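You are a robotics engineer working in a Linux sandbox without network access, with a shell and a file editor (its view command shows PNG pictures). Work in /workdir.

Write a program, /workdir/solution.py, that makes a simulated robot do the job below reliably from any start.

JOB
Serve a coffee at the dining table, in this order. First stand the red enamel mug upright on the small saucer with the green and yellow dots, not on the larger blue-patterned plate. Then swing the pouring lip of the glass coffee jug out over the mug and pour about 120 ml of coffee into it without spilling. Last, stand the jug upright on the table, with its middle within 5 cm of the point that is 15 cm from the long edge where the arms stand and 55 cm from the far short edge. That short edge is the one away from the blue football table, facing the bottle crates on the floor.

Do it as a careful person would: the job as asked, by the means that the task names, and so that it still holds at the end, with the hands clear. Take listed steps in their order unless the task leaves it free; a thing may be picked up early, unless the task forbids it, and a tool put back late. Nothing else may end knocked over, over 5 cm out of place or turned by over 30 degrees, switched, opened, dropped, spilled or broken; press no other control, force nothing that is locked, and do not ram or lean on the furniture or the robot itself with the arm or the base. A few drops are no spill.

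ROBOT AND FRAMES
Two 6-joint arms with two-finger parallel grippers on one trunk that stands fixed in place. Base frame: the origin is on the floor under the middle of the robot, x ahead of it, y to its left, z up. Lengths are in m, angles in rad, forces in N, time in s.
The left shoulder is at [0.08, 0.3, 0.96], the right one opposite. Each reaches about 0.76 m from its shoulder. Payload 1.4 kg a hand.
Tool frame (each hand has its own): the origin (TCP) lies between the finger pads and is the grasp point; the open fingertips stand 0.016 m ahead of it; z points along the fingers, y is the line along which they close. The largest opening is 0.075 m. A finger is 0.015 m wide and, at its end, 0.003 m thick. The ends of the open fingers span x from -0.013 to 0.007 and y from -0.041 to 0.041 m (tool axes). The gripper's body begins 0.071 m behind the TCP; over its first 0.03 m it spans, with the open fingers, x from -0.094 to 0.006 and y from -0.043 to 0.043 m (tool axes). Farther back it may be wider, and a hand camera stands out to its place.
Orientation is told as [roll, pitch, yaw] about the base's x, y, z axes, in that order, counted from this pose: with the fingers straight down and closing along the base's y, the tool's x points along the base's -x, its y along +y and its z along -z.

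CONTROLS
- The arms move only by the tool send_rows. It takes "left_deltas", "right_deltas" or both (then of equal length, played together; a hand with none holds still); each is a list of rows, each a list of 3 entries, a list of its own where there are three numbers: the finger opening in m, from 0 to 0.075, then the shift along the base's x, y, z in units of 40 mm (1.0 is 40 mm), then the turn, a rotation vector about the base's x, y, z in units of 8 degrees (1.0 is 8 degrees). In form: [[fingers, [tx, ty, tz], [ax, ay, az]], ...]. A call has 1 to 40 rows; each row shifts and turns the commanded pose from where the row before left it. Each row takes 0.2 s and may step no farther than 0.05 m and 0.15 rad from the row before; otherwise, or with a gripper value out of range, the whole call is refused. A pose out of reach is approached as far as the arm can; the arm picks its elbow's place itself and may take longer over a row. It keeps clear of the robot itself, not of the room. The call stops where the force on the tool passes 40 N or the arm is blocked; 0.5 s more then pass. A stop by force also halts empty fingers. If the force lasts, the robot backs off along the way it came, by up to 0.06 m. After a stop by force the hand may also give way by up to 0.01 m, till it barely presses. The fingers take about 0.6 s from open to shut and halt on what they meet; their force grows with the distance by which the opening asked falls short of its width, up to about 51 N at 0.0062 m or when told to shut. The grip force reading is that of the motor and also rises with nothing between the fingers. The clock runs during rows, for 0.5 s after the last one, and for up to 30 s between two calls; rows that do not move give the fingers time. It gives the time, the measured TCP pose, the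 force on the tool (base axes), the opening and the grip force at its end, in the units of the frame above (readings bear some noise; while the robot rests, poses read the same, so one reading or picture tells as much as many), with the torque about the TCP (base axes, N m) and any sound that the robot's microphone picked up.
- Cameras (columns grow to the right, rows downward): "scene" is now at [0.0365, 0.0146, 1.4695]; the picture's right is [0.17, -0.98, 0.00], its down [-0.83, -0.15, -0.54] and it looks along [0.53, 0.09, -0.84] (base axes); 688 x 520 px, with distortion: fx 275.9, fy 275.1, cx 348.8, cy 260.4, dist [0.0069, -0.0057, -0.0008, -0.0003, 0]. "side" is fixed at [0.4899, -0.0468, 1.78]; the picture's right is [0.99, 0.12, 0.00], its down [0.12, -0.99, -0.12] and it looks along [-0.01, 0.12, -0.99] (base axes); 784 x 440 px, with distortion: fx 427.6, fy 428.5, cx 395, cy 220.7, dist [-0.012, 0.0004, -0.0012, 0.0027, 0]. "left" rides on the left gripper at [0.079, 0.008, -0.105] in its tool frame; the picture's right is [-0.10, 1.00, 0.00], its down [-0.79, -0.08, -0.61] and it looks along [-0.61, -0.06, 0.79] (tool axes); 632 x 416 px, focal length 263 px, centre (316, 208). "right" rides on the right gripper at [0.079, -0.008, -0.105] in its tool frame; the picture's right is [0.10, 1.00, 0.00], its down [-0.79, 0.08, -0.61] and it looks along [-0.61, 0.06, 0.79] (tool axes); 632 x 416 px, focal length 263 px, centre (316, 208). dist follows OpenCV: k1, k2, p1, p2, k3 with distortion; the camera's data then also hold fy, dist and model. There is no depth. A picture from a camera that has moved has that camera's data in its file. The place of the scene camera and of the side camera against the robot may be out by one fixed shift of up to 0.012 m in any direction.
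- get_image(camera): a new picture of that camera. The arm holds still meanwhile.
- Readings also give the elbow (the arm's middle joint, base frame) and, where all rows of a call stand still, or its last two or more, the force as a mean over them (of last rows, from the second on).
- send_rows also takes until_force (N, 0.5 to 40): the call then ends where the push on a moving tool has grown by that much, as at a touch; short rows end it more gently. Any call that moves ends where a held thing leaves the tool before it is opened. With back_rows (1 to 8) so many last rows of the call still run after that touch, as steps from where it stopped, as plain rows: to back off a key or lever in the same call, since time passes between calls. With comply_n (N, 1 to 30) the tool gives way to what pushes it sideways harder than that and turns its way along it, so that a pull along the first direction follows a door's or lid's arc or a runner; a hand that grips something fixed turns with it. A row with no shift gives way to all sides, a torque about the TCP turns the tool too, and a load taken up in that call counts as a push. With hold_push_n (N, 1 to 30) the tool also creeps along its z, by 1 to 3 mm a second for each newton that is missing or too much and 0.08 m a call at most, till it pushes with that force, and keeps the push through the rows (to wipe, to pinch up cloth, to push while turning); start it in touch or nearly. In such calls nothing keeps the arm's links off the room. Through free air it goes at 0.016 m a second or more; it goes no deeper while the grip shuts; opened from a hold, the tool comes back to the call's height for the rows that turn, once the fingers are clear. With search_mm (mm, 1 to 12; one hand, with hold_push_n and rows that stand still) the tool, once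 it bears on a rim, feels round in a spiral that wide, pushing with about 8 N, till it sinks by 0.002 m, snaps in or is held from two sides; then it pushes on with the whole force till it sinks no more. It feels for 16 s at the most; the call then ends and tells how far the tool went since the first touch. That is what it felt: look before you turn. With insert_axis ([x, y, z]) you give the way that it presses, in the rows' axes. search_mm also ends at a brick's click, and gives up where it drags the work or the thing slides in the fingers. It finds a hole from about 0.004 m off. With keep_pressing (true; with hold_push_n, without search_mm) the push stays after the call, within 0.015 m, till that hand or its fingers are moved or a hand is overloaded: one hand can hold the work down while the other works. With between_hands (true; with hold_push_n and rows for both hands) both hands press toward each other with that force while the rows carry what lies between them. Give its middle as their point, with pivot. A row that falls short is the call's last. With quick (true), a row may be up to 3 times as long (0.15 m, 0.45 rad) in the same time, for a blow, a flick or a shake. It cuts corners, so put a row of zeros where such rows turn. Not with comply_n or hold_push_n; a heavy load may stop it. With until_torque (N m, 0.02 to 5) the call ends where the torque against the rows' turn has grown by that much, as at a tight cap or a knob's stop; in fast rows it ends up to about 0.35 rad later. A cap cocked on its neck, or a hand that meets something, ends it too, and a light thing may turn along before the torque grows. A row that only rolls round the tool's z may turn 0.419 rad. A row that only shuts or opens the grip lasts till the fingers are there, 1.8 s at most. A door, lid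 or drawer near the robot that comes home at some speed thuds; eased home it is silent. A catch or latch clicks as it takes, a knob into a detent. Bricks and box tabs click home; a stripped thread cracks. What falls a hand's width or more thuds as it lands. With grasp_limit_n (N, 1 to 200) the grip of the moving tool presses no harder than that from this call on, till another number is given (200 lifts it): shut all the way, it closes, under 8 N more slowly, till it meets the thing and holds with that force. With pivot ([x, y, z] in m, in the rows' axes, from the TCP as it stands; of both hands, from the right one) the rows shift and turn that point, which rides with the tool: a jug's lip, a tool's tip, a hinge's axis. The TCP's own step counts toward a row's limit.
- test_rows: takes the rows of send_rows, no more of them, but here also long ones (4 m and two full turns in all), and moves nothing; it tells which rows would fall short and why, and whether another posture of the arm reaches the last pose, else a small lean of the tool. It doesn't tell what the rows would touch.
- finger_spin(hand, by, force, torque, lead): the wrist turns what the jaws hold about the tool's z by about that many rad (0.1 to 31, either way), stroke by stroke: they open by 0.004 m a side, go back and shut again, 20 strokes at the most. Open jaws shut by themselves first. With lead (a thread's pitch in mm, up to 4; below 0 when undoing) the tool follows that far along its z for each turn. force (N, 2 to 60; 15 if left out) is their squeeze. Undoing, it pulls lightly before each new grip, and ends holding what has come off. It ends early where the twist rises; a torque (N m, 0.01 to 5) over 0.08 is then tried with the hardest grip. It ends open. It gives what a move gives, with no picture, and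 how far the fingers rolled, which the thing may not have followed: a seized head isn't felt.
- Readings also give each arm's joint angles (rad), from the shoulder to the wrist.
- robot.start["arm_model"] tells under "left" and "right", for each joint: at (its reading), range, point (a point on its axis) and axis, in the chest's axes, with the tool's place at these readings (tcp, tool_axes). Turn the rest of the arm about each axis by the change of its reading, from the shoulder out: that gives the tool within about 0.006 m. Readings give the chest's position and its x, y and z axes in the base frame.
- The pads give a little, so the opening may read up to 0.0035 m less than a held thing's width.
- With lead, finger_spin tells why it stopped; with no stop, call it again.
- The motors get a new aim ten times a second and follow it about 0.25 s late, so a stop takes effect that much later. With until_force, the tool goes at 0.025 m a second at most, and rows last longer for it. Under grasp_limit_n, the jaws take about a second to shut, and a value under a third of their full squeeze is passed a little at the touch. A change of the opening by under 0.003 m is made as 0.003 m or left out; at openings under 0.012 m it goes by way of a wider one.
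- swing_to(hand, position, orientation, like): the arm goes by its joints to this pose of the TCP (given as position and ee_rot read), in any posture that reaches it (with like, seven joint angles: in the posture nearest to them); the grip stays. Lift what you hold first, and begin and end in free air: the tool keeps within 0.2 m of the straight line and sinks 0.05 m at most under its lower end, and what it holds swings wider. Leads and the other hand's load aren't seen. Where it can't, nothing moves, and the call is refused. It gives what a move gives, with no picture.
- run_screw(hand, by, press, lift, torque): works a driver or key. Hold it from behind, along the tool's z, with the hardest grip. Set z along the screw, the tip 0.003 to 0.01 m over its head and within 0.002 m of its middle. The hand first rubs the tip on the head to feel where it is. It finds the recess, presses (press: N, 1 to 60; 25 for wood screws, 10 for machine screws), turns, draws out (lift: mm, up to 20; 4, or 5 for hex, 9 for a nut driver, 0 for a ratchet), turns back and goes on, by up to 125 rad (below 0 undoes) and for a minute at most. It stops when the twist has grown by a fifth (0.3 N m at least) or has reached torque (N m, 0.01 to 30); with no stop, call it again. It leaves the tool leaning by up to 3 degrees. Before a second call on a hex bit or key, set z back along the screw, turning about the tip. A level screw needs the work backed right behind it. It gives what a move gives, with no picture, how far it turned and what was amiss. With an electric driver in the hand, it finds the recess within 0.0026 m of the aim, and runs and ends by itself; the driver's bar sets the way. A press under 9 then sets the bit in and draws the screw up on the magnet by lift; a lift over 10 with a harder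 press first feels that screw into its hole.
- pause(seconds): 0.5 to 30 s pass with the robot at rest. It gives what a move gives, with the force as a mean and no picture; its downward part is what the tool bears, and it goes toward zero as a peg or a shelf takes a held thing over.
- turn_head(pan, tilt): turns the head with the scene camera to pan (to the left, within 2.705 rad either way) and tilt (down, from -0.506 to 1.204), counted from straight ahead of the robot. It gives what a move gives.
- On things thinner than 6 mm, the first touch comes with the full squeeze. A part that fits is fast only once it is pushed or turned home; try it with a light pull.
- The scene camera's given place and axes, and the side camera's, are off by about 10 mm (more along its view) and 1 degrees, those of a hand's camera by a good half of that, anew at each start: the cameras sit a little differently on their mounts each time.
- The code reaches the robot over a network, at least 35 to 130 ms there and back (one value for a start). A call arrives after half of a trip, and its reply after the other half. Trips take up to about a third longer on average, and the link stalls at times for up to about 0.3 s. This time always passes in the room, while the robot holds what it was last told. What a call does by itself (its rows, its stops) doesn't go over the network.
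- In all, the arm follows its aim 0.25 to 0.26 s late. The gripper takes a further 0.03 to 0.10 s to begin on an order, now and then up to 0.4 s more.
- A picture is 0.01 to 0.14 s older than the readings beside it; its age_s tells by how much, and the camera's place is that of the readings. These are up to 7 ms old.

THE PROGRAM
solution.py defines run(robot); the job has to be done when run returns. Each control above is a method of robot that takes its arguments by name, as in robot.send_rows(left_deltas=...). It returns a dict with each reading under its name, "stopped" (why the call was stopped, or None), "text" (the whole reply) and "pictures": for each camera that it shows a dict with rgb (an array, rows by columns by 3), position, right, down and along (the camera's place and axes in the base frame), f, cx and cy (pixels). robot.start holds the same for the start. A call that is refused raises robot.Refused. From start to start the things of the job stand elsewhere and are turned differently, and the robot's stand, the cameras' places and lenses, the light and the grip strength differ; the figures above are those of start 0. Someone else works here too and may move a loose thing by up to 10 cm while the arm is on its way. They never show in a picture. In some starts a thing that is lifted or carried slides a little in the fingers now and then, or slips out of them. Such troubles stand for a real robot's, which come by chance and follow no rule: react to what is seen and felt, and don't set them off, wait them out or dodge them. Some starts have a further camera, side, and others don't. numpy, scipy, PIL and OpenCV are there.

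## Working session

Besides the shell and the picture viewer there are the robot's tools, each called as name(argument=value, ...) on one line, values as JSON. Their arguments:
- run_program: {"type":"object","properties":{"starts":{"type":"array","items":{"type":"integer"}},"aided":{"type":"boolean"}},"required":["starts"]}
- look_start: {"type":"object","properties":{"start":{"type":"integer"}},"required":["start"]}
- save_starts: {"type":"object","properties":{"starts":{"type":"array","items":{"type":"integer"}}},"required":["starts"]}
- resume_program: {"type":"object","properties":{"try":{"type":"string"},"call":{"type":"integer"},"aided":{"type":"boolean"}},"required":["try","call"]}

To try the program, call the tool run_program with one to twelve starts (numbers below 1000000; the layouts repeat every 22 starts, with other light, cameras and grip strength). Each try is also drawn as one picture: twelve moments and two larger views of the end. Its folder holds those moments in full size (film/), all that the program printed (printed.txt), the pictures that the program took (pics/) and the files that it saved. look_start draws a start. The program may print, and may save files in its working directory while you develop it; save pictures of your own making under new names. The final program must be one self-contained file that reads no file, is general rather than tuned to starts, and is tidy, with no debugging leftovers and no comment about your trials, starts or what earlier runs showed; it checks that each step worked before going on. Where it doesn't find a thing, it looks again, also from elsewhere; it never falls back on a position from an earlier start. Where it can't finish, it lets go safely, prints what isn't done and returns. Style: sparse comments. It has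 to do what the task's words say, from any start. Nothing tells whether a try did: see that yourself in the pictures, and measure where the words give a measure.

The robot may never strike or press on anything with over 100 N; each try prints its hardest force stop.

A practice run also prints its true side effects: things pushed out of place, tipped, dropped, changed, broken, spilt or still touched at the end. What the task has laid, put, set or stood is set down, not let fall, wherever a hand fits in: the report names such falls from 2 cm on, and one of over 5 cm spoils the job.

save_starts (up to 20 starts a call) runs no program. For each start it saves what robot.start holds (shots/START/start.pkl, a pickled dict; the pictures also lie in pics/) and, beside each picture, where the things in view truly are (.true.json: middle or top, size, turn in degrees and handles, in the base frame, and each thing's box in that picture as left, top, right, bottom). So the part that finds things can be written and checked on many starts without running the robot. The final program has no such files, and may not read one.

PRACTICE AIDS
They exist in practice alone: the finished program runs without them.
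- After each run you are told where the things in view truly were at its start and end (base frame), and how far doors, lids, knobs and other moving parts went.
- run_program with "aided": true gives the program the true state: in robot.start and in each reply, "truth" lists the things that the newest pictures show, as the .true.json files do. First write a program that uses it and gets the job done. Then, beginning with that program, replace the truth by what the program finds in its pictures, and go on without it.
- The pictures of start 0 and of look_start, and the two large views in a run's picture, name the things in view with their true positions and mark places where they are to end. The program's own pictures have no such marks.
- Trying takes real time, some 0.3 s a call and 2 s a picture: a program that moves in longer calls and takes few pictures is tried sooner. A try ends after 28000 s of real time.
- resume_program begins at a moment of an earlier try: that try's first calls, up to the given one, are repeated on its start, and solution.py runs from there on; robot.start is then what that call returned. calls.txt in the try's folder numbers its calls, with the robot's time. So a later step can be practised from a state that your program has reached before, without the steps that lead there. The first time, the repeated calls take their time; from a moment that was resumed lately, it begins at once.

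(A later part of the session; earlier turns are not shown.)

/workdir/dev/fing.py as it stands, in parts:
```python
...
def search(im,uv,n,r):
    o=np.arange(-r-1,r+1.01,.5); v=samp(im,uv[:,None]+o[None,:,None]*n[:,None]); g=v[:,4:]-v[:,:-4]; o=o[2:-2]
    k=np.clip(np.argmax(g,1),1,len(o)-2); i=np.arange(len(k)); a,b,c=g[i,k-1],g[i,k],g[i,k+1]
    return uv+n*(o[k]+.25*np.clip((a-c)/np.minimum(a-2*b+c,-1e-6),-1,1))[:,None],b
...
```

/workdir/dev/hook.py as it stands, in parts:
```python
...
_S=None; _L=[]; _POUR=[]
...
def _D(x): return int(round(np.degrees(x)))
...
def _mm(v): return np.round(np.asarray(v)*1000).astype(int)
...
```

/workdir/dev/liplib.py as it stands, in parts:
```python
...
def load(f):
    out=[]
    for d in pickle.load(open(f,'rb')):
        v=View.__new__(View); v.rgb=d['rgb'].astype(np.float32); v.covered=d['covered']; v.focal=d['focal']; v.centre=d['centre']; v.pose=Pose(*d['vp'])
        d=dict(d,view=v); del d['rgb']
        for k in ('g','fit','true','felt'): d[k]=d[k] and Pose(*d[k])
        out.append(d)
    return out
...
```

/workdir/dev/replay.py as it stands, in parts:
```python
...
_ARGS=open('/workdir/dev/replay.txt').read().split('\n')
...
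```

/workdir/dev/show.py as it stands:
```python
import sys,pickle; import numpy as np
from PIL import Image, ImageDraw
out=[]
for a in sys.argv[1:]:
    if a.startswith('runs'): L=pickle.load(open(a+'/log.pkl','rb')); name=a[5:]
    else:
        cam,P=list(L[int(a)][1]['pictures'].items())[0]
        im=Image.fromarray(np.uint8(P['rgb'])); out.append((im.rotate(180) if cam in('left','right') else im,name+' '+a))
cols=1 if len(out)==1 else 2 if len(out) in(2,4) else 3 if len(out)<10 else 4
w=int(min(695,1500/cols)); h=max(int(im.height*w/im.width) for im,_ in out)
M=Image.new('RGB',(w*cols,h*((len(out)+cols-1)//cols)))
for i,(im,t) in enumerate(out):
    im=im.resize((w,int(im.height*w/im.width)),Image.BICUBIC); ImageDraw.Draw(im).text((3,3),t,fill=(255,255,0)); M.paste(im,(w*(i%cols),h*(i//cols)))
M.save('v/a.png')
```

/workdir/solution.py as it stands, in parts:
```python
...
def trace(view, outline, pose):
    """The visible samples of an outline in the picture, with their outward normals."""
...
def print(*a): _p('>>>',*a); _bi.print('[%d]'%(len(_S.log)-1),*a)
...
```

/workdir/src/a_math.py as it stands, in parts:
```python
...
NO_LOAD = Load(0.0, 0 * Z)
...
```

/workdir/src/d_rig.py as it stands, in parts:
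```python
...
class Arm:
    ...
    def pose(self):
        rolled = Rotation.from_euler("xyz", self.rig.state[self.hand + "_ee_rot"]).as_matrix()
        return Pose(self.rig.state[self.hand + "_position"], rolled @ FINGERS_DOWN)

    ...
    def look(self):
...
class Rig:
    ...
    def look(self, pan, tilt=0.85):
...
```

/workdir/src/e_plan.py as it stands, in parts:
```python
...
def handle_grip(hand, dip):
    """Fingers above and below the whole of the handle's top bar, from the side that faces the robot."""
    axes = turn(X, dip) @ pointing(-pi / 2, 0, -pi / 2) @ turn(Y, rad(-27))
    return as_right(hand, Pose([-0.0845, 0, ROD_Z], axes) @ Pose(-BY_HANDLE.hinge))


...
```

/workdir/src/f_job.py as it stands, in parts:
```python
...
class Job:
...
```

View /workdir/runs/076_start160/film.png

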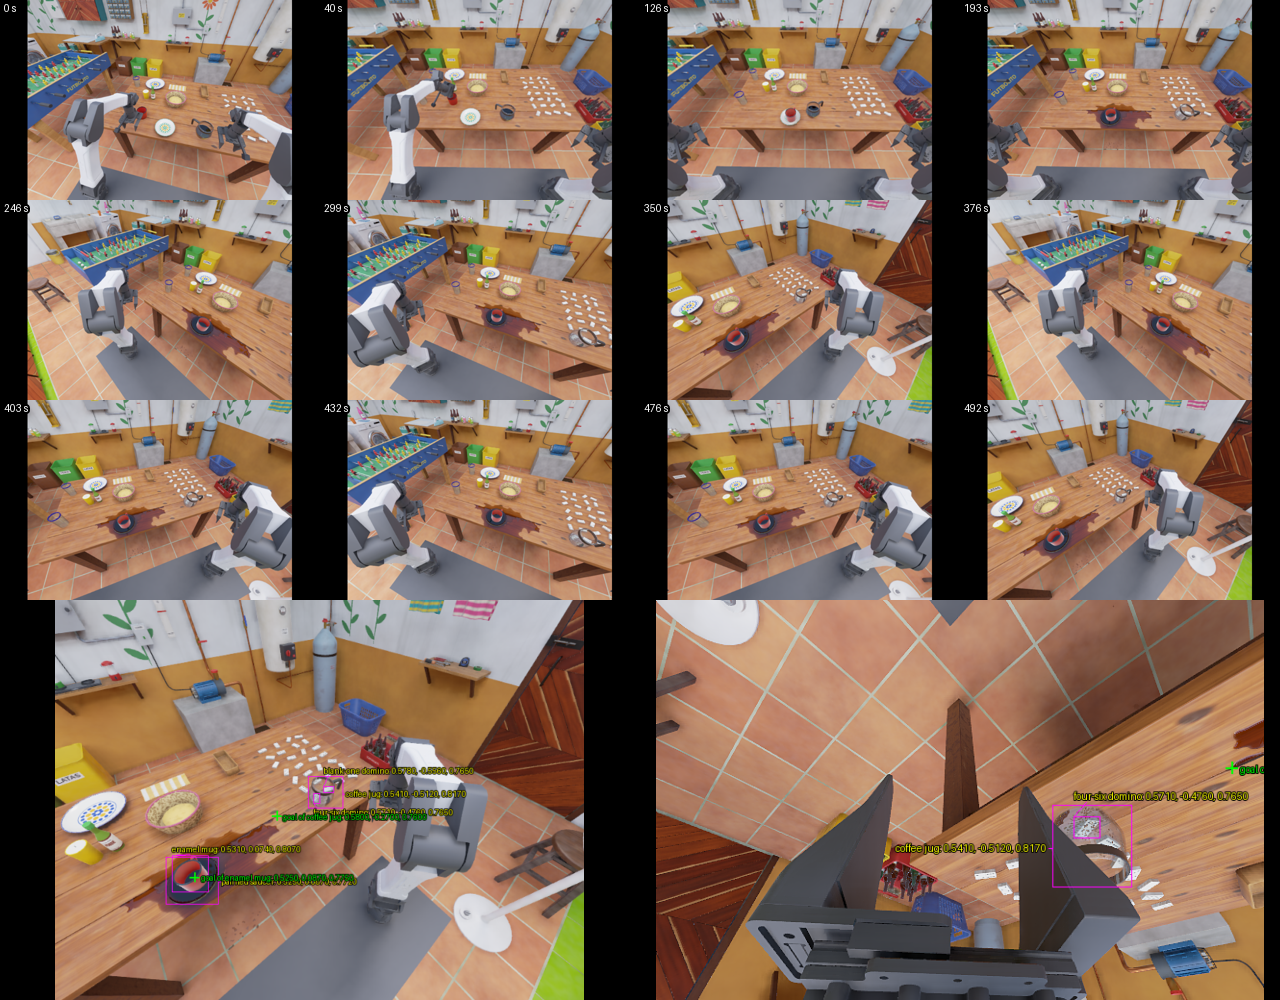

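```bash
cd /workdir && for n in $(seq 50 76); do d=$(ls -d runs/0${n}_* 2>/dev/null | head -1); [ -n "$d" ] && echo "$n $(ls -d runs/0${n}_* | wc -l) $(grep -o 'LEAN = .*' $d/solution.py | head -1) $(grep -o 'LEAN,.*=.*' $d/solution.py | head -1| cut -c1-60)"; done; cat > dev/t_slips2.py <<'E'
import glob,re,sys,os,pickle,numpy as np
for r in sorted(glob.glob('runs/0[5-9]*_start*')):
    if not os.path.exists(r+'/trace.txt'): continue
    T=open(r+'/trace.txt').read().split('\n'); L=None
    for i,l in enumerate(T):
        m=re.search(r'\[(\d+) .*took jug (\w+) w (0\.01\d*) (.*)',l)
        if m and float(m.group(3))>0.012:
            x=[re.search(r'\[(\d+) .*carried \w+ w (0\.\d+) err (\[.*?\])',k) for k in T[i+1:i+4]]; x=[k for k in x if k]
            if not x: continue
            x=x[0]; w=float(x.group(2)); ez=int(x.group(3)[1:-1].split()[2])
            if abs(w-float(m.group(3)))>0.0014 or ez>20:
                L=L or pickle.load(open(r+'/log.pkl','rb')); d=L[int(x.group(1))][1]
                j=[t for t in d.get('truth',[]) or [] if t['name']=='coffee jug']
                print(r[5:],m.group(2),m.group(3),w,'ez',ez,'rows',len(list(d['args'].values())[0]),'tilt',[t['tilt'] for t in j],'F',d[m.group(2)+'_gripper_force'],m.group(4).split('offset')[0],re.findall(r'depth (\S+)','\n'.join(T[:i]))[-1])
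E
python3 dev/t_slips2.py
```

```text
50 6 LEAN = rad(25), rad(14) 
51 1 LEAN = rad(25), rad(14) 
52 1  
53 8 LEAN = rad(25), rad(14) 
54 1 LEAN = rad(25), rad(14) 
55 12 LEAN = rad(25), rad(14) 
56 1  
57 1  
58 1  
59 1  
60 4 LEAN = rad(25), rad(14) 
61 12 LEAN = rad(25), rad(14) 
62 2 LEAN = rad(25), rad(14) 
63 8 LEAN = rad(25), rad(14) 
64 12 LEAN = rad(25), rad(14) 
65 12 LEAN = rad(25), rad(14) 
66 1 LEAN = rad(25), rad(14) 
67 12 LEAN = rad(25), rad(14) 
68 1 LEAN = rad(25), rad(14) 
69 12 LEAN = rad(25), rad(14) 
70 1 LEAN = rad(25), rad(14) 
71 12 LEAN = rad(25), rad(14) 
72 12 LEAN = rad(25), rad(14) 
73 12 LEAN = rad(25), rad(14) 
74 12 LEAN = rad(25), rad(14) 
75 12 LEAN = rad(25), rad(14) 
76 12 LEAN = rad(25), rad(14) 
050_start13 right 0.0156 0.0186 ez 5 rows 31 tilt [] F 53.4 off [1 5 1] [ 0.  0. -2.] 49.2
055_start32 right 0.0148 0.0252 ez 3 rows 29 tilt [13] F 56.1 off [4 5 0] [-1.  1. -1.]  40.9
055_start32 right 0.0148 0.0252 ez 7 rows 27 tilt [14] F 55.6 off [4 9 0] [-0.  1. -3.]  41.7
055_start36 right 0.0148 0.0213 ez 3 rows 29 tilt [14] F 56.8 off [6 2 1] [-1.  1.  0.]  43.8
055_start39 right 0.015 0.0267 ez 13 rows 28 tilt [19] F 51.4 off [5 1 0] [ 1. -0. -1.]  43.0
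055_start40 right 0.0147 0.0234 ez 4 rows 29 tilt [10] F 55.5 off [4 0 0] [-0. -1. -1.]  46.1
055_start40 right 0.0154 0.0221 ez 4 rows 30 tilt [24] F 56.6 off [1 5 1] [-1. -1. -2.]  46.1
060_start40 right 0.0146 0.0234 ez 6 rows 29 tilt [15] F 55.8 off [4 1 1] [-1. -1. -0.]  46.0
061_start41 right 0.015 0.0185 ez 9 rows 32 tilt [8] F 60.6 off [3 1 0] [ 1. -0. -2.]  43.4
061_start47 right 0.0151 0.026 ez 10 rows 27 tilt [12] F 54.9 off [-1  3  0] [-1. -4. -1.]  40.9
062_start45 right 0.0154 0.026 ez 13 rows 31 tilt [15] F 52.8 off [4 3 0] [ 0.  1. -0.]  43.4
064_start53 left 0.015 0.0241 ez 6 rows 33 tilt [8] F 59.7 off [ 2 -4  1] [-0. -1.  2.]  40.3
064_start59 right 0.0153 0.0197 ez 9 rows 27 tilt [10] F 49.7 off [2 3 0] [ 0. -1. -1.]  41.5
065_start73 right 0.0147 0.0147 ez 21 rows 31 tilt [15] F 60.0 off [2 2 0] [ 0. -1.  0.]  40.5
067_start76 right 0.0154 0.0256 ez 15 rows 31 tilt [17] F 56.1 off [ 2  4 -2] [-2. -2. -0.]  42.1
069_start89 right 0.0155 0.0218 ez 9 rows 31 tilt [8] F 52.8 off [-1  6  1] [-1. -1. -3.]  47.1
069_start89 right 0.0152 0.0274 ez 1 rows 34 tilt [20] F 53.0 off [5 4 0] [-0.  1. -1.]  47.7
069_start90 right 0.015 0.015 ez 24 rows 29 tilt [72] F 59.3 off [1 4 0] [-0. -2. -1.]  49.2
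069_start92 left 0.0146 0.022 ez 1 rows 34 tilt [18] F 52.2 off [ 1 -2  2] [ 0. -2.  1.]  45.1
069_start92 left 0.0148 0.0365 ez -13 rows 8 tilt [0] F 0.1 off [ 0 -3  2] [ 1. -2.  1.]  43.9
070_start76 right 0.0154 0.0256 ez 15 rows 31 tilt [17] F 56.1 off [ 2  4 -2] [-2. -2. -0.]  42.1
070_start76 right 0.015 0.015 ez 26 rows 31 tilt [15] F 55.8 off [ 4  4 -1] [-1. -2.  1.]  40.6
071_start109 right 0.0151 0.0359 ez -12 rows 8 tilt [0] F 0.1 off [ 4  3 -1] [ 0. -0.  0.]  39.7
071_start109 right 0.0151 0.0365 ez 8 rows 8 tilt [2] F 1.6 off [5 3 0] [-0. -1.  1.]  40.0
072_start109 right 0.0149 0.0359 ez -12 rows 8 tilt [0] F 0.1 off [ 3  3 -2] [-2. -2. -1.]  39.0
073_start130 right 0.015 0.0257 ez 8 rows 30 tilt [15] F 59.1 off [ 4  1 -1] [ 0. -1. -2.]  44.8
075_start149 right 0.0151 0.0136 ez 28 rows 34 tilt [77] F 50.6 off [ 3  2 -3] [ 2. -3. -1.]  48.4
076_start160 right 0.0151 0.0166 ez 28 rows 27 tilt [66] F 52.1 off [1 3 0] [-1. -2. -1.]  42.8
076_start161 right 0.0145 0.0219 ez 13 rows 34 tilt [9] F 59.5 off [4 6 0] [ 2.  1. -3.]  42.1
```

```bash
cd /workdir && ls dev | tr '\n' ' '; echo; ls runs | tail -30 | tr '\n' ' '; ls -d runs/05[2678]* runs/059* runs/066* runs/068* runs/070*; head -c 1500 runs/056*/solution.py; echo ......; tail -40 runs/057*/solution.py; echo; cat runs/057*/printed.txt | head -50
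```

```text
base.py c_handle.py c_lips.py c_takes.py c_ways.py collect.py data.py digest.py e1.py e10.py e11.py e12.py e13.py e14.py e15.py e16.py e17.py e18.py e2.py e3.py e4.py e5.py e6.py e7.py e8.py e9.py feas.py feas2.py feas3.py feas4.py feas5.py feas6.py feas7.py fing.py firstdose.py fits.py hook.py kinx.py layouts.json levels.pkl lib.py liplib.py logt.py mont.py mounts.pkl mounts1.txt mounts2.pkl off.py pourlib.py replay.py replay.txt res.py rp.sh shape.py show.py spots.py spy.py sub.py t_33.py t_askew.py t_askew2.py t_bias.py t_dose.py t_fill.py t_first.py t_flow.py t_goal.py t_grip.py t_handle.py t_handle2.py t_handle3.py t_handle4.py t_j4.py t_j6.py t_j6b.py t_job.py t_level.py t_lip.py t_lip2.py t_lip3.py t_lip4.py t_lip5.py t_lip6.py t_lip7.py t_lip8.py t_lipA.py t_lipS.py t_liperr.py t_margin.py t_margin2.py t_mask.py t_meet.py t_ml.py t_ml2.py t_mount.py t_on.py t_plan.py t_put.py t_put2.py t_reach.py t_rel.py t_right.py t_room.py t_scene.py t_seatw.py t_see.py t_see2.py t_slip.py t_slip2.py t_slips.py t_slips2.py t_stand.py t_tab.py t_takes.py t_tilt.py t_tw.py t_ways.py t_wedge.py topple.py try13.sh vs.py wv.py zoom.py 
074_start139 074_start140 074_start141 074_start142 074_start143 074_start144 075_start145 075_start146 075_start147 075_start148 075_start149 075_start150 075_start151 075_start152 075_start153 075_start154 075_start155 075_start156 076_start157 076_start158 076_start159 076_start160 076_start161 076_start162 076_start163 076_start164 076_start165 076_start166 076_start167 076_start168 runs/052_start13
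runs/056_start36
runs/057_start40
runs/058_start39
runs/059_start32
runs/066_start67
runs/068_start86
runs/070_start76
import pickle
def run(robot):
    pickle.dump({c: robot.get_image(camera=c) for c in ("scene", "left")}, open("extra.pkl", "wb"))
......
import pickle
def run(robot):
    pickle.dump({c: robot.get_image(camera=c) for c in ("scene", "left")}, open("extra.pkl", "wb"))
```

```bash
cd /workdir && cat dev/res.py; echo -----; cat dev/t_slip.py; echo ----; cat dev/t_slip2.py | head -40; echo ----; cat dev/t_wedge.py | head -50; tail -12 runs/070_start76/solution.py | cut -c1-200
```

```text
import sys,re
for run in sys.argv[1:]:
    tr=open(run+'/trace.txt').read().split('\n')
    n=lambda s:sum(s in l for l in tr)
    print(run[5:],'shifts',n(' shift '),'lips',n('  lip '),'minq',min(float(x) for l in tr for x in re.findall(r' q(\d\.\d+)',l) if 'table' not in l),[l[:120] for l in tr if '!!' in l and 'left the tool' not in l])
-----
exec(open('dev/lib.py').read()); exec(open('src/d_rig.py').read()+open('src/e_plan.py').read())
import re,os
def cases():
    out=[]
    for r,n in (('055_start32',155),('055_start32',220),('055_start39',108),('055_start40',87),('055_start40',112),('055_start36',77)):
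        r='runs/'+r; C=calls(r); h='right'
        P=[d['pictures'][h] for k,st,d in C if k=='pic' and h in d['pictures']][:3]; mount=fit_mount(h,P).pose
        tr=lambda i:[t for t in C[i][2]['truth'] if t['name']=='coffee jug'][0]
        v0=hview(h,C[n-3][2]['pictures'][h],C[n-3][1],mount); v=hview(h,C[n][2]['pictures'][h],C[n][1],mount)
        best=best_of([fit_near(v0,Jug().outline,v0.hand@handle_grip(h,rad(d)).inverse,NEXT_LOOK) for d in (0,8)])
        held=best.pose.inverse@v0.hand
        t0=tr(n-3); t1=tr(n); p0=truepose(t0)
        twist=held.inverse@Pose(R=p0.R.T@best.pose.R)@held; off=best.pose.p-p0.p
        out.append(dict(v=v,held=held,twist=twist,off=off,t=t1,given=C[n][1][h+'_width']-C[n-3][1][h+'_width'],name=r[9:]+' %d'%n))
    return out
if not os.path.exists('/tmp/slip.pkl'): pickle.dump(cases(),open('/tmp/slip.pkl','wb'))
CS=pickle.load(open('/tmp/slip.pkl','rb'))
def report(c,pose,q):
    w=(c['v'].hand+-c['off'])@c['twist'].inverse@(c['v'].hand.inverse@pose)
    rel=(c['v'].hand@c['held'].inverse).inverse@pose
    return 'q%.2f tilt %.0f/%d yaw %.0f/%d dc %s rot %s bar %s'%(q,np.degrees(w.tilt),c['t']['tilt'],np.degrees(w.yaw)-90,c['t']['yaw'],np.round(1e3*(w([-0.0275,0,0.0525])-c['t']['centre'])),np.round(np.degrees(turn_vector(rel.R))),np.round(1e3*(rel([-0.075,0,ROD_Z])-[-0.075,0,ROD_Z])))
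if __name__=='__main__':
  ims=[]
  for c in CS:
    v=c['v']; was=v.hand@c['held'].inverse; t0=time.time(); fits=[]
    for pitch in rad([8,16,24,32]):
        for roll in rad([-30,-15,0,15,30]):
            g=was@Pose().turned(turn(Y,pitch)@turn(X,roll),FULCRUM)
            fits.append(refine([v],Jug().outline,g,[0.004]*3+[0.1]*3,(12,9,6,4,3,2,2),pivot=FULCRUM-0.02*X))
    fits.sort(key=lambda f:-f.quality)
    print(c['name'],'given %.1f'%(1e3*c['given']),'%.1fs'%(time.time()-t0))
    for f in fits[:3]: print('   ',report(c,*f))
    ims.append(overlay(v,[(trace(v,Jug().outline,fits[0].pose).pixels,(0,255,0))],1)[:,40:540])
  cv2.imwrite('v/a.png',np.vstack([np.hstack(ims[:3]),np.hstack(ims[3:])]))
----
exec(open('dev/off.py').read())
for r,n,x in (('055_start36',77,'056_start36'),('055_start40',112,'057_start40'),('055_start39',108,'058_start39'),('055_start32',155,'059_start32')):
    A=[]
    def pj(s,*a):
        A[:]=a
        if s.rig.robot._i==n-1: raise Stop
        return _pj(s,*a)
    _pj=globals().get('_pj') or Job.put_jug; Job.put_jug=pj
    j=job_at('runs/'+r,n); arm,held,over=A; w=j.rig.other(arm); E=pickle.load(open('runs/'+x+'/extra.pkl','rb'))
    j.rig.picture=lambda c:E[c]['pictures'][c]
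    t=[t for t in j.rig.robot._log[n][1]['truth'] if t['name']=='coffee jug'][0]
    view=w.look(); felt=arm.pose@held.inverse; here=(arm.pose+-arm.offset)@arm.twist.inverse@held.inverse
    mug=see(view,j.mug,j.mug.body,j.mug.pose,FIRST_LOOK); view.cover_balls(mug.place(j.mug.balls)); view.pose=view.pose.turned(between(mug.up,Z),mug.p)
    print(r,'true',t['centre'],t['tilt'],'given %.1f'%(arm.given*1e3),'mug tilt',D(mug.tilt))
    for roll in (-0.35,0,0.35):
        t0=time.time(); g=here@Pose().turned(turn(Y,40*arm.given)@turn(X,roll),FULCRUM)
        f=fit_near(view,j.jug.body,g,FIRST_LOOK); new=here.turned(between(here.up,f.pose.up),here(FULCRUM))
        print('  q%.2f'%f.quality,'tilt',D(f.pose.tilt),'rot',D(turn_vector(here.R.T@new.R)),'dc',np.round(1e3*(new([-0.0275,0,0.0525])-t['centre'])),'%.1fs'%(time.time()-t0))
----
exec(open('dev/off.py').read())
import re
def P(d,h): return Pose(d[h+'_position'],Rotation.from_euler('xyz',d[h+'_ee_rot']).as_matrix()@FINGERS_DOWN)
for r in sys.argv[1:]:
    tr=open(r+'/trace.txt').read(); L=pickle.load(open(r+'/log.pkl','rb'))
    for m in re.finditer(r'\[(\d+) \d+s\] carried (\w+) w (0.0[12]\d*)',tr):
        if float(m.group(3))<0.018: continue
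        n,h=int(m.group(1)),m.group(2); print(r,h)
        for i in range(n-2,n+11):
            k,d=L[i]
            if k!='send_rows' or h+'_deltas' not in d['args']: continue
            t=[x for x in d.get('truth',[]) or [] if x['name']=='coffee jug']
            if not t: continue
            t=t[0]; tool=P(d,h); nom=tool@handle_grip(h,0.06).inverse
            print('  ',i,len(d['args'][h+'_deltas']),'w',d[h+'_width'],'nominal yaw %d tilt %d'%(D(nom.yaw),D(np.arcsin(-nom.R[2,0]))),'true yaw %d tilt %d'%(t['yaw']+90,t['tilt']),'centre in nominal frame',np.round(1000*nom.inverse(np.array(t['centre']))).astype(int),t['centre'])
            if d[h+'_width']>0.07: break
            kind,d=s._log[s._i]
            assert kind==('pic' if name=='get_image' else name),(s._i,kind,name)
            if name=='send_rows':
                for key in k:
                    a,b=[np.array([[r[0],*r[1],*r[2]] for r in x[key]]) for x in (k,d['args'])]
                    if a.shape!=b.shape or abs(a-b).max()>0.02: _bi.print('replay differs at',s._i)
            return {x:y for x,y in d.items() if x!='args'}
        return g
_ARGS=open('/workdir/dev/replay.txt').read().split('\n')
_run2=run
def run(robot):
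    r,n=_ARGS[0].split(); _run2(Replay(robot,r,int(n)))
```

```bash
cd /workdir && cp solution.py /tmp/solution_dev.py && cat dev/replay.py | head -24; cat dev/rp.sh; cat > solution.py <<'E'
import pickle
def run(robot):
    L=pickle.load(open('/workdir/runs/076_start160/log.pkl','rb')); rows=L[80][1]['args']['right_deltas']; out=[('start',dict(robot.start))]
    for i in range(0,len(rows),2):
        r=robot.send_rows(right_deltas=rows[i:i+2]); p=robot.get_image(camera='right'); out.append(('pic',dict(p)))
        j=[t for t in r.get('truth',[]) if t['name']=='coffee jug']
        print(i,r['time'],r['right_width'],r['right_gripper_force'],r['right_position'],r['right_contact_force'],[(t['centre'],t['yaw'],t['tilt']) for t in j],r['stopped'])
    pickle.dump(out,open('log.pkl','wb'))
E
```

```text
class Replay:
    def __init__(s,robot,run,n):
        s._r=robot; s._log=_pk.load(open('/workdir/'+run+'/log.pkl','rb')); s._n=n; s._i=0; s.start=s._log[0][1]; s.Refused=robot.Refused
    def __getattr__(s,name):
        def g(**k):
            s._i+=1
            if s._i>s._n: return getattr(s._r,name)(**k)
            kind,d=s._log[s._i]
            assert kind==('pic' if name=='get_image' else name),(s._i,kind,name)
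            if name=='send_rows':
                for key in k:
                    a,b=[np.array([[r[0],*r[1],*r[2]] for r in x[key]]) for x in (k,d['args'])]
                    if a.shape!=b.shape or abs(a-b).max()>0.02: _bi.print('replay differs at',s._i)
            return {x:y for x,y in d.items() if x!='args'}
        return g
_ARGS=open('/workdir/dev/replay.txt').read().split('\n')
_run2=run
def run(robot):
    r,n=_ARGS[0].split(); _run2(Replay(robot,r,int(n)))
cd /workdir; printf '%s %s\n%s\n' "$1" "$2" "$4" > dev/replay.txt; ./mk dev/hook.py dev/replay.py $3
```

resume_program(try="076_start160", call=79, aided=true)

```text
start 160: the program ran to its end; ended at 164 s after 28 calls; force stops 0; side effects: coffee maker jug is still touched; picture: runs/077_start160/film.png
truly, at the start (base frame, m): enamel mug middle [0.62, 0.31, 0.799], turned 22.0 degrees; painted saucer middle [0.525, 0.087, 0.772], turned 150.0 degrees; coffee jug middle [0.556, -0.18, 0.812], turned 146.0 degrees; dining table top [0.85, -0.1, 0.76], turned 0.0 degrees; four-six domino middle [0.573, -0.475, 0.765], turned 146.0 degrees; six-six domino middle [0.652, -0.464, 0.765], turned -169.0 degrees; blank-one domino middle [0.578, -0.556, 0.765], turned -111.0 degrees; blue-rimmed glass middle [0.675, 0.52, 0.818], turned 10.0 degrees; one-three domino middle [0.66, -0.548, 0.765], turned 95.0 degrees; blank-two domino middle [0.735, -0.468, 0.765], turned 143.0 degrees; one-two domino middle [0.586, -0.636, 0.765], turned 72.0 degrees; three-four domino middle [0.736, -0.55, 0.765], turned 100.0 degrees; two-five domino middle [0.663, -0.633, 0.765], turned 116.0 degrees
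truly, at the end (base frame, m): enamel mug middle [0.531, 0.074, 0.807], turned -23.0 degrees; painted saucer middle [0.525, 0.087, 0.772], turned 150.0 degrees; coffee jug middle [0.503, 0.015, 0.983], turned -26.0 degrees; dining table top [0.85, -0.1, 0.76], turned 0.0 degrees; palm basket middle [0.85, 0.045, 0.796], turned 0.0 degrees; tostada middle [0.85, 0.045, 0.783], turned -180.0 degrees; tostada middle [0.85, 0.045, 0.779], turned 0.0 degrees; tostada middle [0.85, 0.045, 0.775], turned 36.0 degrees; tostada middle [0.85, 0.045, 0.771], turned -144.0 degrees; tostada middle [0.85, 0.045, 0.767], turned 144.0 degrees
0 148.8 0.0151 52.1 [0.6364, -0.1369, 0.8486] [-0.2, -0.4, -1.6] [([0.587, -0.115, 0.813], 40.0, 0)] None
2 150.1 0.0151 51.8 [0.6369, -0.1359, 0.8523] [-0.1, 0.0, -7.7] [([0.588, -0.115, 0.814], 40.0, 1)] None
4 151.3 0.0151 51.9 [0.638, -0.1379, 0.8545] [-3.1, 0.0, -5.2] [([0.587, -0.113, 0.819], 40.0, 2)] None
6 152.4 0.0169 52.4 [0.6384, -0.1375, 0.8699] [0.8, -0.5, -6.7] [([0.586, -0.11, 0.838], 37.0, 7)] None
8 153.6 0.0166 52.0 [0.6369, -0.1375, 0.8883] [2.8, -0.9, -9.8] [([0.584, -0.109, 0.86], 35.0, 10)] None
10 154.8 0.0166 51.4 [0.6218, -0.1283, 0.92] [5.9, -0.4, -11.5] [([0.573, -0.093, 0.892], 28.0, 11)] None
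12 156.0 0.0166 52.4 [0.6069, -0.1181, 0.9488] [6.9, 2.1, -10.0] [([0.564, -0.076, 0.92], 21.0, 10)] None
14 157.3 0.0166 52.2 [0.5895, -0.1068, 0.9763] [-0.4, -0.4, -5.0] [([0.554, -0.059, 0.948], 13.0, 11)] None
16 158.5 0.0166 52.1 [0.5695, -0.0926, 0.9931] [5.2, 1.8, -11.0] [([0.543, -0.041, 0.965], 4.0, 11)] None
18 159.7 0.0166 52.4 [0.5491, -0.0772, 1.0034] [1.9, 0.2, -6.0] [([0.531, -0.022, 0.976], -5.0, 12)] None
20 160.9 0.0166 51.7 [0.5235, -0.0632, 0.9996] [-3.3, -3.2, -7.1] [([0.514, -0.006, 0.972], -14.0, 12)] None
22 162.2 0.0166 51.5 [0.5064, -0.0475, 1.0098] [-3.6, -3.9, -4.5] [([0.507, 0.009, 0.984], -22.0, 13)] None
24 163.3 0.0166 51.7 [0.4986, -0.0419, 1.0083] [-3.9, -5.0, -5.0] [([0.503, 0.015, 0.983], -26.0, 13)] None
26 164.3 0.0166 52.1 [0.4986, -0.0417, 1.0082] [-2.8, -3.5, -4.5] [([0.503, 0.015, 0.983], -26.0, 13)] None
```

```bash
cd /workdir && cat > dev/x_stop.py <<'E'

class _Done(Exception): pass
def _stop(j,arm,held,az):
    t=_S.T['coffee jug']; v=arm.look()
    _bi.print('RESULT',_ARGS[1],'w',arm.gripped,arm.width,'tilt',t['tilt'],'yaw',t['yaw'],'aimed yaw',_D((arm.aim@held.inverse).yaw)-90,'err',_mm(arm.pose.p-arm.aim.p),'off',_mm(held.p-handle_grip(arm.hand,0).p))
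    arm.load=NO_LOAD; raise SystemExit
Job.pour=_stop
exec(_ARGS[1])
_run3=run
def run(robot):
    try: _run3(robot)
    except SystemExit: pass
E
sh dev/rp.sh runs/076_start160 79 dev/x_stop.py "pass"
```

```text
(no output)
```

resume_program(try="076_start160", call=79, aided=true)

```text
start 160: the program ran to its end; ended at 183 s after 2 calls; force stops 0; side effects: coffee maker jug is still touched; picture: runs/078_start160/film.png
truly, at the start (base frame, m): enamel mug middle [0.62, 0.31, 0.799], turned 22.0 degrees; painted saucer middle [0.525, 0.087, 0.772], turned 150.0 degrees; coffee jug middle [0.556, -0.18, 0.812], turned 146.0 degrees; dining table top [0.85, -0.1, 0.76], turned 0.0 degrees; four-six domino middle [0.573, -0.475, 0.765], turned 146.0 degrees; six-six domino middle [0.652, -0.464, 0.765], turned -169.0 degrees; blank-one domino middle [0.578, -0.556, 0.765], turned -111.0 degrees; blue-rimmed glass middle [0.675, 0.52, 0.818], turned 10.0 degrees; one-three domino middle [0.66, -0.548, 0.765], turned 95.0 degrees; blank-two domino middle [0.735, -0.468, 0.765], turned 143.0 degrees; one-two domino middle [0.586, -0.636, 0.765], turned 72.0 degrees; three-four domino middle [0.736, -0.55, 0.765], turned 100.0 degrees; two-five domino middle [0.663, -0.633, 0.765], turned 116.0 degrees
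truly, at the end (base frame, m): enamel mug middle [0.531, 0.074, 0.807], turned -23.0 degrees; painted saucer middle [0.525, 0.087, 0.772], turned 150.0 degrees; coffee jug middle [0.504, 0.014, 0.978], turned -26.0 degrees; dining table top [0.85, -0.1, 0.76], turned 0.0 degrees; palm basket middle [0.85, 0.045, 0.796], turned 0.0 degrees; tostada middle [0.85, 0.045, 0.783], turned -180.0 degrees; tostada middle [0.85, 0.045, 0.779], turned 0.0 degrees; tostada middle [0.85, 0.045, 0.775], turned 36.0 degrees; tostada middle [0.85, 0.045, 0.771], turned -144.0 degrees; tostada middle [0.85, 0.045, 0.767], turned 144.0 degrees
[18] the mug is not where it was expected
RESULT pass w 0.0151 0.0191 tilt 7 yaw -26.0 aimed yaw -24 err [ 1 -2 15] off [ 1  3 -3]
[81] END cpu 29 ml [] 0
```

```bash
cd /workdir && cat > solution.py <<'E'
import pickle
def run(robot):
    rows=pickle.load(open('/workdir/dev/rows.pkl','rb'))
    r=robot.send_rows(right_deltas=rows)
    j=[t for t in r.get('truth',[]) if t['name']=='coffee jug']
    print(robot.start['time'],r['time'],r['right_width'],r['right_gripper_force'],r['right_position'],[(t['centre'],t['yaw'],t['tilt']) for t in j],r['stopped'])
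E
python3 -c "
import pickle
L=pickle.load(open('runs/076_start160/log.pkl','rb')); pickle.dump(L[80][1]['args']['right_deltas'],open('dev/rows.pkl','wb'))"; sed -n 78,81p runs/076_start160/calls.txt
```

```text
78 147.6 s send_rows
79 147.7 s get_image
80 154.5 s send_rows
81 157.9 s send_rows
```

resume_program(try="076_start160", call=79, aided=true)

```text
start 160: the program ran to its end; ended at 154 s after 1 calls; force stops 0; side effects: coffee maker jug is still touched; picture: runs/079_start160/film.png
truly, at the start (base frame, m): enamel mug middle [0.62, 0.31, 0.799], turned 22.0 degrees; painted saucer middle [0.525, 0.087, 0.772], turned 150.0 degrees; coffee jug middle [0.556, -0.18, 0.812], turned 146.0 degrees; dining table top [0.85, -0.1, 0.76], turned 0.0 degrees; four-six domino middle [0.573, -0.475, 0.765], turned 146.0 degrees; six-six domino middle [0.652, -0.464, 0.765], turned -169.0 degrees; blank-one domino middle [0.578, -0.556, 0.765], turned -111.0 degrees; blue-rimmed glass middle [0.675, 0.52, 0.818], turned 10.0 degrees; one-three domino middle [0.66, -0.548, 0.765], turned 95.0 degrees; blank-two domino middle [0.735, -0.468, 0.765], turned 143.0 degrees; one-two domino middle [0.586, -0.636, 0.765], turned 72.0 degrees; three-four domino middle [0.736, -0.55, 0.765], turned 100.0 degrees; two-five domino middle [0.663, -0.633, 0.765], turned 116.0 degrees
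truly, at the end (base frame, m): enamel mug middle [0.531, 0.074, 0.807], turned -23.0 degrees; painted saucer middle [0.525, 0.087, 0.772], turned 150.0 degrees; coffee jug middle [0.504, 0.014, 0.979], turned -26.0 degrees; dining table top [0.85, -0.1, 0.76], turned 0.0 degrees; palm basket middle [0.85, 0.045, 0.796], turned 0.0 degrees; tostada middle [0.85, 0.045, 0.783], turned -180.0 degrees; tostada middle [0.85, 0.045, 0.779], turned 0.0 degrees; tostada middle [0.85, 0.045, 0.775], turned 36.0 degrees; tostada middle [0.85, 0.045, 0.771], turned -144.0 degrees; tostada middle [0.85, 0.045, 0.767], turned 144.0 degrees
147.7 153.7 0.0184 51.6 [0.4984, -0.0425, 1.0076] [([0.504, 0.014, 0.979], -26.0, 9)] None
```

```bash
cd /workdir && sed -i 's/^    r=robot.send_rows/    import time; time.sleep(0.8)\n    r=robot.send_rows/' solution.py && python3 - <<'E'
import pickle,numpy as np
np.set_printoptions(precision=2,suppress=True,linewidth=200)
rows=pickle.load(open('/workdir/dev/rows.pkl','rb'))
print(np.array([[*(np.array(r[1])*40),*(np.array(r[2])*8)] for r in rows]))
E
```

```text
[[  3.     0.8   13.54   0.31  -2.07   0.27]
 [  2.6    0.77  13.59   0.3   -2.07   0.28]
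 [  2.19   0.74  13.62   0.29  -2.07   0.28]
 [  1.79   0.71  13.64   0.28  -2.07   0.29]
 [ -0.14  -0.29   1.93   0.81   0.8    0.06]
 [ -0.25  -0.6    3.88   1.63   1.59   0.11]
 [ -0.31  -0.93   5.9    2.49   2.37   0.13]
 [ -0.32  -1.28   8.02   3.4    3.13   0.13]
 [ -0.33  -1.14   9.13   3.08   2.73   0.1 ]
 [ -4.08   1.78  16.39   0.39  -0.31  -1.68]
 [ -7.68   3.76  17.11   0.89  -0.61  -3.52]
 [ -8.13   4.07  17.12   1.02  -0.59  -3.57]
 [ -8.36   4.17  17.19   1.15  -0.55  -3.59]
 [ -9.15   4.75  16.76   1.35  -0.5   -3.77]
 [ -9.64   5.09  16.25   1.54  -0.4   -3.89]
 [-10.2    5.5   15.37   1.75  -0.25  -4.03]
 [-10.83   6.3   12.74   1.96  -0.03  -4.21]
 [-10.8    6.65   9.95   2.04   0.25  -4.19]
 [-10.68   7.04   6.88   2.05   0.55  -4.17]
 [-10.52   7.71   3.     1.98   0.87  -4.15]
 [-10.34   8.35  -0.22   1.84   1.15  -4.15]
 [-10.21   8.91  -2.69   1.63   1.39  -4.15]
 [-10.14   9.51  -4.84   1.39   1.57  -4.16]
 [ -7.57   7.65  -4.63   0.87   1.26  -3.13]
 [ -5.06   5.15  -3.25   0.49   0.85  -2.09]
 [ -2.54   2.57  -1.64   0.22   0.43  -1.05]
 [  0.     0.     0.     0.     0.     0.  ]]
```

resume_program(try="076_start160", call=79, aided=true)

```text
start 160: the program ran to its end; ended at 155 s after 1 calls; force stops 0; side effects: coffee maker jug is still touched; picture: runs/080_start160/film.png
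truly, at the start (base frame, m): enamel mug middle [0.62, 0.31, 0.799], turned 22.0 degrees; painted saucer middle [0.525, 0.087, 0.772], turned 150.0 degrees; coffee jug middle [0.556, -0.18, 0.812], turned 146.0 degrees; dining table top [0.85, -0.1, 0.76], turned 0.0 degrees; four-six domino middle [0.573, -0.475, 0.765], turned 146.0 degrees; six-six domino middle [0.652, -0.464, 0.765], turned -169.0 degrees; blank-one domino middle [0.578, -0.556, 0.765], turned -111.0 degrees; blue-rimmed glass middle [0.675, 0.52, 0.818], turned 10.0 degrees; one-three domino middle [0.66, -0.548, 0.765], turned 95.0 degrees; blank-two domino middle [0.735, -0.468, 0.765], turned 143.0 degrees; one-two domino middle [0.586, -0.636, 0.765], turned 72.0 degrees; three-four domino middle [0.736, -0.55, 0.765], turned 100.0 degrees; two-five domino middle [0.663, -0.633, 0.765], turned 116.0 degrees
truly, at the end (base frame, m): enamel mug middle [0.531, 0.074, 0.807], turned -23.0 degrees; painted saucer middle [0.525, 0.087, 0.772], turned 150.0 degrees; coffee jug middle [0.504, 0.014, 0.979], turned -26.0 degrees; dining table top [0.85, -0.1, 0.76], turned 0.0 degrees; palm basket middle [0.85, 0.045, 0.796], turned 0.0 degrees; tostada middle [0.85, 0.045, 0.783], turned -180.0 degrees; tostada middle [0.85, 0.045, 0.779], turned 0.0 degrees; tostada middle [0.85, 0.045, 0.775], turned 36.0 degrees; tostada middle [0.85, 0.045, 0.771], turned -144.0 degrees; tostada middle [0.85, 0.045, 0.767], turned 144.0 degrees
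147.7 154.5 0.0184 51.6 [0.4987, -0.0429, 1.0073] [([0.504, 0.014, 0.979], -26.0, 9)] None
```

```bash
cd /workdir && python3 -c "
import pickle
L=pickle.load(open('runs/075_start149/log.pkl','rb')); pickle.dump(L[97][1]['args']['right_deltas'],open('dev/rows.pkl','wb'))"
```

```text
(no output)
```

resume_program(try="075_start149", call=96, aided=true)

```text
start 149: the program ran to its end; ended at 175 s after 1 calls; force stops 0; side effects: coffee maker jug tipped; coffee maker jug is still touched; picture: runs/081_start149/film.png
truly, at the start (base frame, m): enamel mug middle [0.6, 0.158, 0.799], turned -132.0 degrees; painted saucer middle [0.527, -0.032, 0.772], turned -119.0 degrees; coffee jug middle [0.501, -0.272, 0.812], turned 103.0 degrees; dining table top [0.85, -0.2, 0.76], turned 0.0 degrees; blue-rimmed glass middle [0.675, 0.42, 0.818], turned 10.0 degrees; four-six domino middle [0.573, -0.575, 0.765], turned 146.0 degrees; six-six domino middle [0.652, -0.564, 0.765], turned -169.0 degrees; green chilli sauce bottle middle [0.747, 0.13, 0.837], turned -90.0 degrees; palm basket middle [0.747, -0.1, 0.796], turned 0.0 degrees; tostada middle [0.747, -0.1, 0.783], turned 180.0 degrees; tostada middle [0.747, -0.1, 0.779], turned 0.0 degrees; tostada middle [0.747, -0.1, 0.775], turned 36.0 degrees; tostada middle [0.747, -0.1, 0.771], turned -144.0 degrees; blank-one domino middle [0.578, -0.656, 0.765], turned -111.0 degrees; blank-two domino middle [0.735, -0.568, 0.765], turned 143.0 degrees
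truly, at the end (base frame, m): enamel mug middle [0.505, -0.035, 0.807], turned -174.0 degrees; painted saucer middle [0.527, -0.032, 0.772], turned -119.0 degrees; coffee jug middle [0.501, -0.124, 0.943], turned -37.0 degrees; dining table top [0.85, -0.2, 0.76], turned 0.0 degrees; palm basket middle [0.747, -0.1, 0.796], turned 0.0 degrees; tostada middle [0.747, -0.1, 0.783], turned 180.0 degrees; tostada middle [0.747, -0.1, 0.779], turned 0.0 degrees; tostada middle [0.747, -0.1, 0.775], turned 36.0 degrees; tostada middle [0.747, -0.1, 0.771], turned -144.0 degrees; green chilli sauce bottle middle [0.747, 0.13, 0.837], turned -90.0 degrees
166.3 174.5 0.0267 50.3 [0.4756, -0.1555, 1.0161] [([0.501, -0.124, 0.943], -37.0, 38)] None
```

```bash
cd /workdir && cat > solution.py <<'E'
import pickle
def run(robot):
    rows=pickle.load(open('/workdir/dev/rows.pkl','rb')); out=[]
    quick=rows[:4]+[[a[0],[x+y for x,y in zip(a[1],b[1])],[x+y for x,y in zip(a[2],b[2])]] for a,b in zip(rows[4:14:2],rows[5:14:2])]
    r=robot.send_rows(right_deltas=quick,quick=True); print(r['time'],r['right_width'],r['stopped']); last=None
    for i in range(45):
        p=robot.get_image(camera='right'); out.append(('pic',dict(p)))
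        j=[(t['centre'],t['yaw'],t['tilt']) for t in p.get('truth',[]) if t['name']=='coffee jug']
        if j!=last: print(i,j)
        last=j
    r=robot.pause(seconds=0.5); print(r['time'],r['right_width'])
    pickle.dump(out,open('log.pkl','wb'))
E
```

```text
(no output)
```

resume_program(try="075_start149", call=96, aided=true)

```text
start 149: the program ran to its end; ended at 175 s after 47 calls; force stops 0; side effects: coffee maker jug is still touched; picture: runs/082_start149/film.png
truly, at the start (base frame, m): enamel mug middle [0.6, 0.158, 0.799], turned -132.0 degrees; painted saucer middle [0.527, -0.032, 0.772], turned -119.0 degrees; coffee jug middle [0.501, -0.272, 0.812], turned 103.0 degrees; dining table top [0.85, -0.2, 0.76], turned 0.0 degrees; blue-rimmed glass middle [0.675, 0.42, 0.818], turned 10.0 degrees; four-six domino middle [0.573, -0.575, 0.765], turned 146.0 degrees; six-six domino middle [0.652, -0.564, 0.765], turned -169.0 degrees; green chilli sauce bottle middle [0.747, 0.13, 0.837], turned -90.0 degrees; palm basket middle [0.747, -0.1, 0.796], turned 0.0 degrees; tostada middle [0.747, -0.1, 0.783], turned 180.0 degrees; tostada middle [0.747, -0.1, 0.779], turned 0.0 degrees; tostada middle [0.747, -0.1, 0.775], turned 36.0 degrees; tostada middle [0.747, -0.1, 0.771], turned -144.0 degrees; blank-one domino middle [0.578, -0.656, 0.765], turned -111.0 degrees; blank-two domino middle [0.735, -0.568, 0.765], turned 143.0 degrees
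truly, at the end (base frame, m): enamel mug middle [0.505, -0.035, 0.807], turned -174.0 degrees; painted saucer middle [0.527, -0.032, 0.772], turned -119.0 degrees; coffee jug middle [0.634, -0.346, 0.839], turned -12.0 degrees; dining table top [0.85, -0.2, 0.76], turned 0.0 degrees; blank-two domino middle [0.735, -0.568, 0.765], turned 143.0 degrees; three-three domino middle [0.814, -0.567, 0.765], turned 149.0 degrees; one-three domino middle [0.66, -0.648, 0.765], turned 95.0 degrees; three-four domino middle [0.736, -0.65, 0.765], turned 100.0 degrees; palm basket middle [0.747, -0.1, 0.796], turned 0.0 degrees; tostada middle [0.747, -0.1, 0.783], turned 180.0 degrees; tostada middle [0.747, -0.1, 0.779], turned 0.0 degrees; tostada middle [0.747, -0.1, 0.775], turned 36.0 degrees; blank-blank domino middle [0.902, -0.556, 0.765], turned 126.0 degrees; tostada middle [0.747, -0.1, 0.771], turned -144.0 degrees; one-four domino middle [0.815, -0.649, 0.765], turned 102.0 degrees; two-five domino middle [0.663, -0.733, 0.765], turned 116.0 degrees
169.4 0.0258 stopped in row 9 (right hand): the arm was blocked; the commanded pose is now the measured one
0 [([0.634, -0.346, 0.839], -12.0, 24)]
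174.7 0.0258
```

```bash
cd /workdir && sed -i 's/^    quick=.*/    quick=rows[:4]+[[0,[0,0,1.2],[0,0,0]]]/; s/,quick=True//; s/range(45)/range(30)/' solution.py && cat solution.py | head -6
```

```text
import pickle
def run(robot):
    rows=pickle.load(open('/workdir/dev/rows.pkl','rb')); out=[]
    quick=rows[:4]+[[0,[0,0,1.2],[0,0,0]]]
    r=robot.send_rows(right_deltas=quick); print(r['time'],r['right_width'],r['stopped']); last=None
    for i in range(30):
```

resume_program(try="075_start149", call=96, aided=true)

```text
start 149: the program ran to its end; ended at 172 s after 32 calls; force stops 0; side effects: coffee maker jug is still touched; picture: runs/083_start149/film.png
truly, at the start (base frame, m): enamel mug middle [0.6, 0.158, 0.799], turned -132.0 degrees; painted saucer middle [0.527, -0.032, 0.772], turned -119.0 degrees; coffee jug middle [0.501, -0.272, 0.812], turned 103.0 degrees; dining table top [0.85, -0.2, 0.76], turned 0.0 degrees; blue-rimmed glass middle [0.675, 0.42, 0.818], turned 10.0 degrees; four-six domino middle [0.573, -0.575, 0.765], turned 146.0 degrees; six-six domino middle [0.652, -0.564, 0.765], turned -169.0 degrees; green chilli sauce bottle middle [0.747, 0.13, 0.837], turned -90.0 degrees; palm basket middle [0.747, -0.1, 0.796], turned 0.0 degrees; tostada middle [0.747, -0.1, 0.783], turned 180.0 degrees; tostada middle [0.747, -0.1, 0.779], turned 0.0 degrees; tostada middle [0.747, -0.1, 0.775], turned 36.0 degrees; tostada middle [0.747, -0.1, 0.771], turned -144.0 degrees; blank-one domino middle [0.578, -0.656, 0.765], turned -111.0 degrees; blank-two domino middle [0.735, -0.568, 0.765], turned 143.0 degrees
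truly, at the end (base frame, m): enamel mug middle [0.505, -0.035, 0.807], turned -174.0 degrees; painted saucer middle [0.527, -0.032, 0.772], turned -119.0 degrees; coffee jug middle [0.663, -0.403, 0.816], turned 4.0 degrees; dining table top [0.85, -0.2, 0.76], turned 0.0 degrees; blank-two domino middle [0.735, -0.568, 0.765], turned 143.0 degrees; three-three domino middle [0.814, -0.567, 0.765], turned 149.0 degrees; one-three domino middle [0.66, -0.648, 0.765], turned 95.0 degrees; three-four domino middle [0.736, -0.65, 0.765], turned 100.0 degrees; one-four domino middle [0.815, -0.649, 0.765], turned 102.0 degrees; blank-blank domino middle [0.902, -0.556, 0.765], turned 126.0 degrees; blank-three domino middle [0.735, -0.727, 0.765], turned 155.0 degrees; two-five domino middle [0.663, -0.733, 0.765], turned 116.0 degrees; two-three domino middle [0.901, -0.658, 0.765], turned -104.0 degrees; one-two domino middle [0.586, -0.736, 0.765], turned 72.0 degrees; five-five domino middle [0.978, -0.566, 0.765], turned 50.0 degrees; two-four domino middle [0.815, -0.744, 0.765], turned 69.0 degrees
168.6 0.0151 stopped in row 5 (right hand): the arm was blocked; the commanded pose is now the measured one
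0 [([0.663, -0.403, 0.816], 4.0, 6)]
1 [([0.663, -0.403, 0.816], 4.0, 5)]
172.2 0.0151
```

```bash
cd /workdir && sed -i 's/^    quick=.*/    quick=rows[:9]/' solution.py
```

```text
(no output)
```

resume_program(try="075_start149", call=96, aided=true)

```text
start 149: the program ran to its end; ended at 172 s after 32 calls; force stops 0; side effects: coffee maker jug is still touched; picture: runs/084_start149/film.png
truly, at the start (base frame, m): enamel mug middle [0.6, 0.158, 0.799], turned -132.0 degrees; painted saucer middle [0.527, -0.032, 0.772], turned -119.0 degrees; coffee jug middle [0.501, -0.272, 0.812], turned 103.0 degrees; dining table top [0.85, -0.2, 0.76], turned 0.0 degrees; blue-rimmed glass middle [0.675, 0.42, 0.818], turned 10.0 degrees; four-six domino middle [0.573, -0.575, 0.765], turned 146.0 degrees; six-six domino middle [0.652, -0.564, 0.765], turned -169.0 degrees; green chilli sauce bottle middle [0.747, 0.13, 0.837], turned -90.0 degrees; palm basket middle [0.747, -0.1, 0.796], turned 0.0 degrees; tostada middle [0.747, -0.1, 0.783], turned 180.0 degrees; tostada middle [0.747, -0.1, 0.779], turned 0.0 degrees; tostada middle [0.747, -0.1, 0.775], turned 36.0 degrees; tostada middle [0.747, -0.1, 0.771], turned -144.0 degrees; blank-one domino middle [0.578, -0.656, 0.765], turned -111.0 degrees; blank-two domino middle [0.735, -0.568, 0.765], turned 143.0 degrees
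truly, at the end (base frame, m): enamel mug middle [0.505, -0.035, 0.807], turned -174.0 degrees; painted saucer middle [0.527, -0.032, 0.772], turned -119.0 degrees; coffee jug middle [0.673, -0.393, 0.849], turned 3.0 degrees; dining table top [0.85, -0.2, 0.76], turned 0.0 degrees; blank-two domino middle [0.735, -0.568, 0.765], turned 143.0 degrees; three-three domino middle [0.814, -0.567, 0.765], turned 149.0 degrees; one-three domino middle [0.66, -0.648, 0.765], turned 95.0 degrees; three-four domino middle [0.736, -0.65, 0.765], turned 100.0 degrees; blank-blank domino middle [0.902, -0.556, 0.765], turned 126.0 degrees; one-four domino middle [0.815, -0.649, 0.765], turned 102.0 degrees; blank-three domino middle [0.735, -0.727, 0.765], turned 155.0 degrees; two-five domino middle [0.663, -0.733, 0.765], turned 116.0 degrees; two-three domino middle [0.901, -0.658, 0.765], turned -104.0 degrees; five-five domino middle [0.978, -0.566, 0.765], turned 50.0 degrees; one-two domino middle [0.586, -0.736, 0.765], turned 72.0 degrees; two-four domino middle [0.815, -0.744, 0.765], turned 69.0 degrees
168.7 0.0151 None
0 [([0.673, -0.393, 0.849], 3.0, 13)]
172.3 0.0151
```

```bash
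cd /workdir && python3 dev/show.py runs/084_start149 1 runs/082_start149 1 runs/077_start160 1 14
```

```text
(no output)
```

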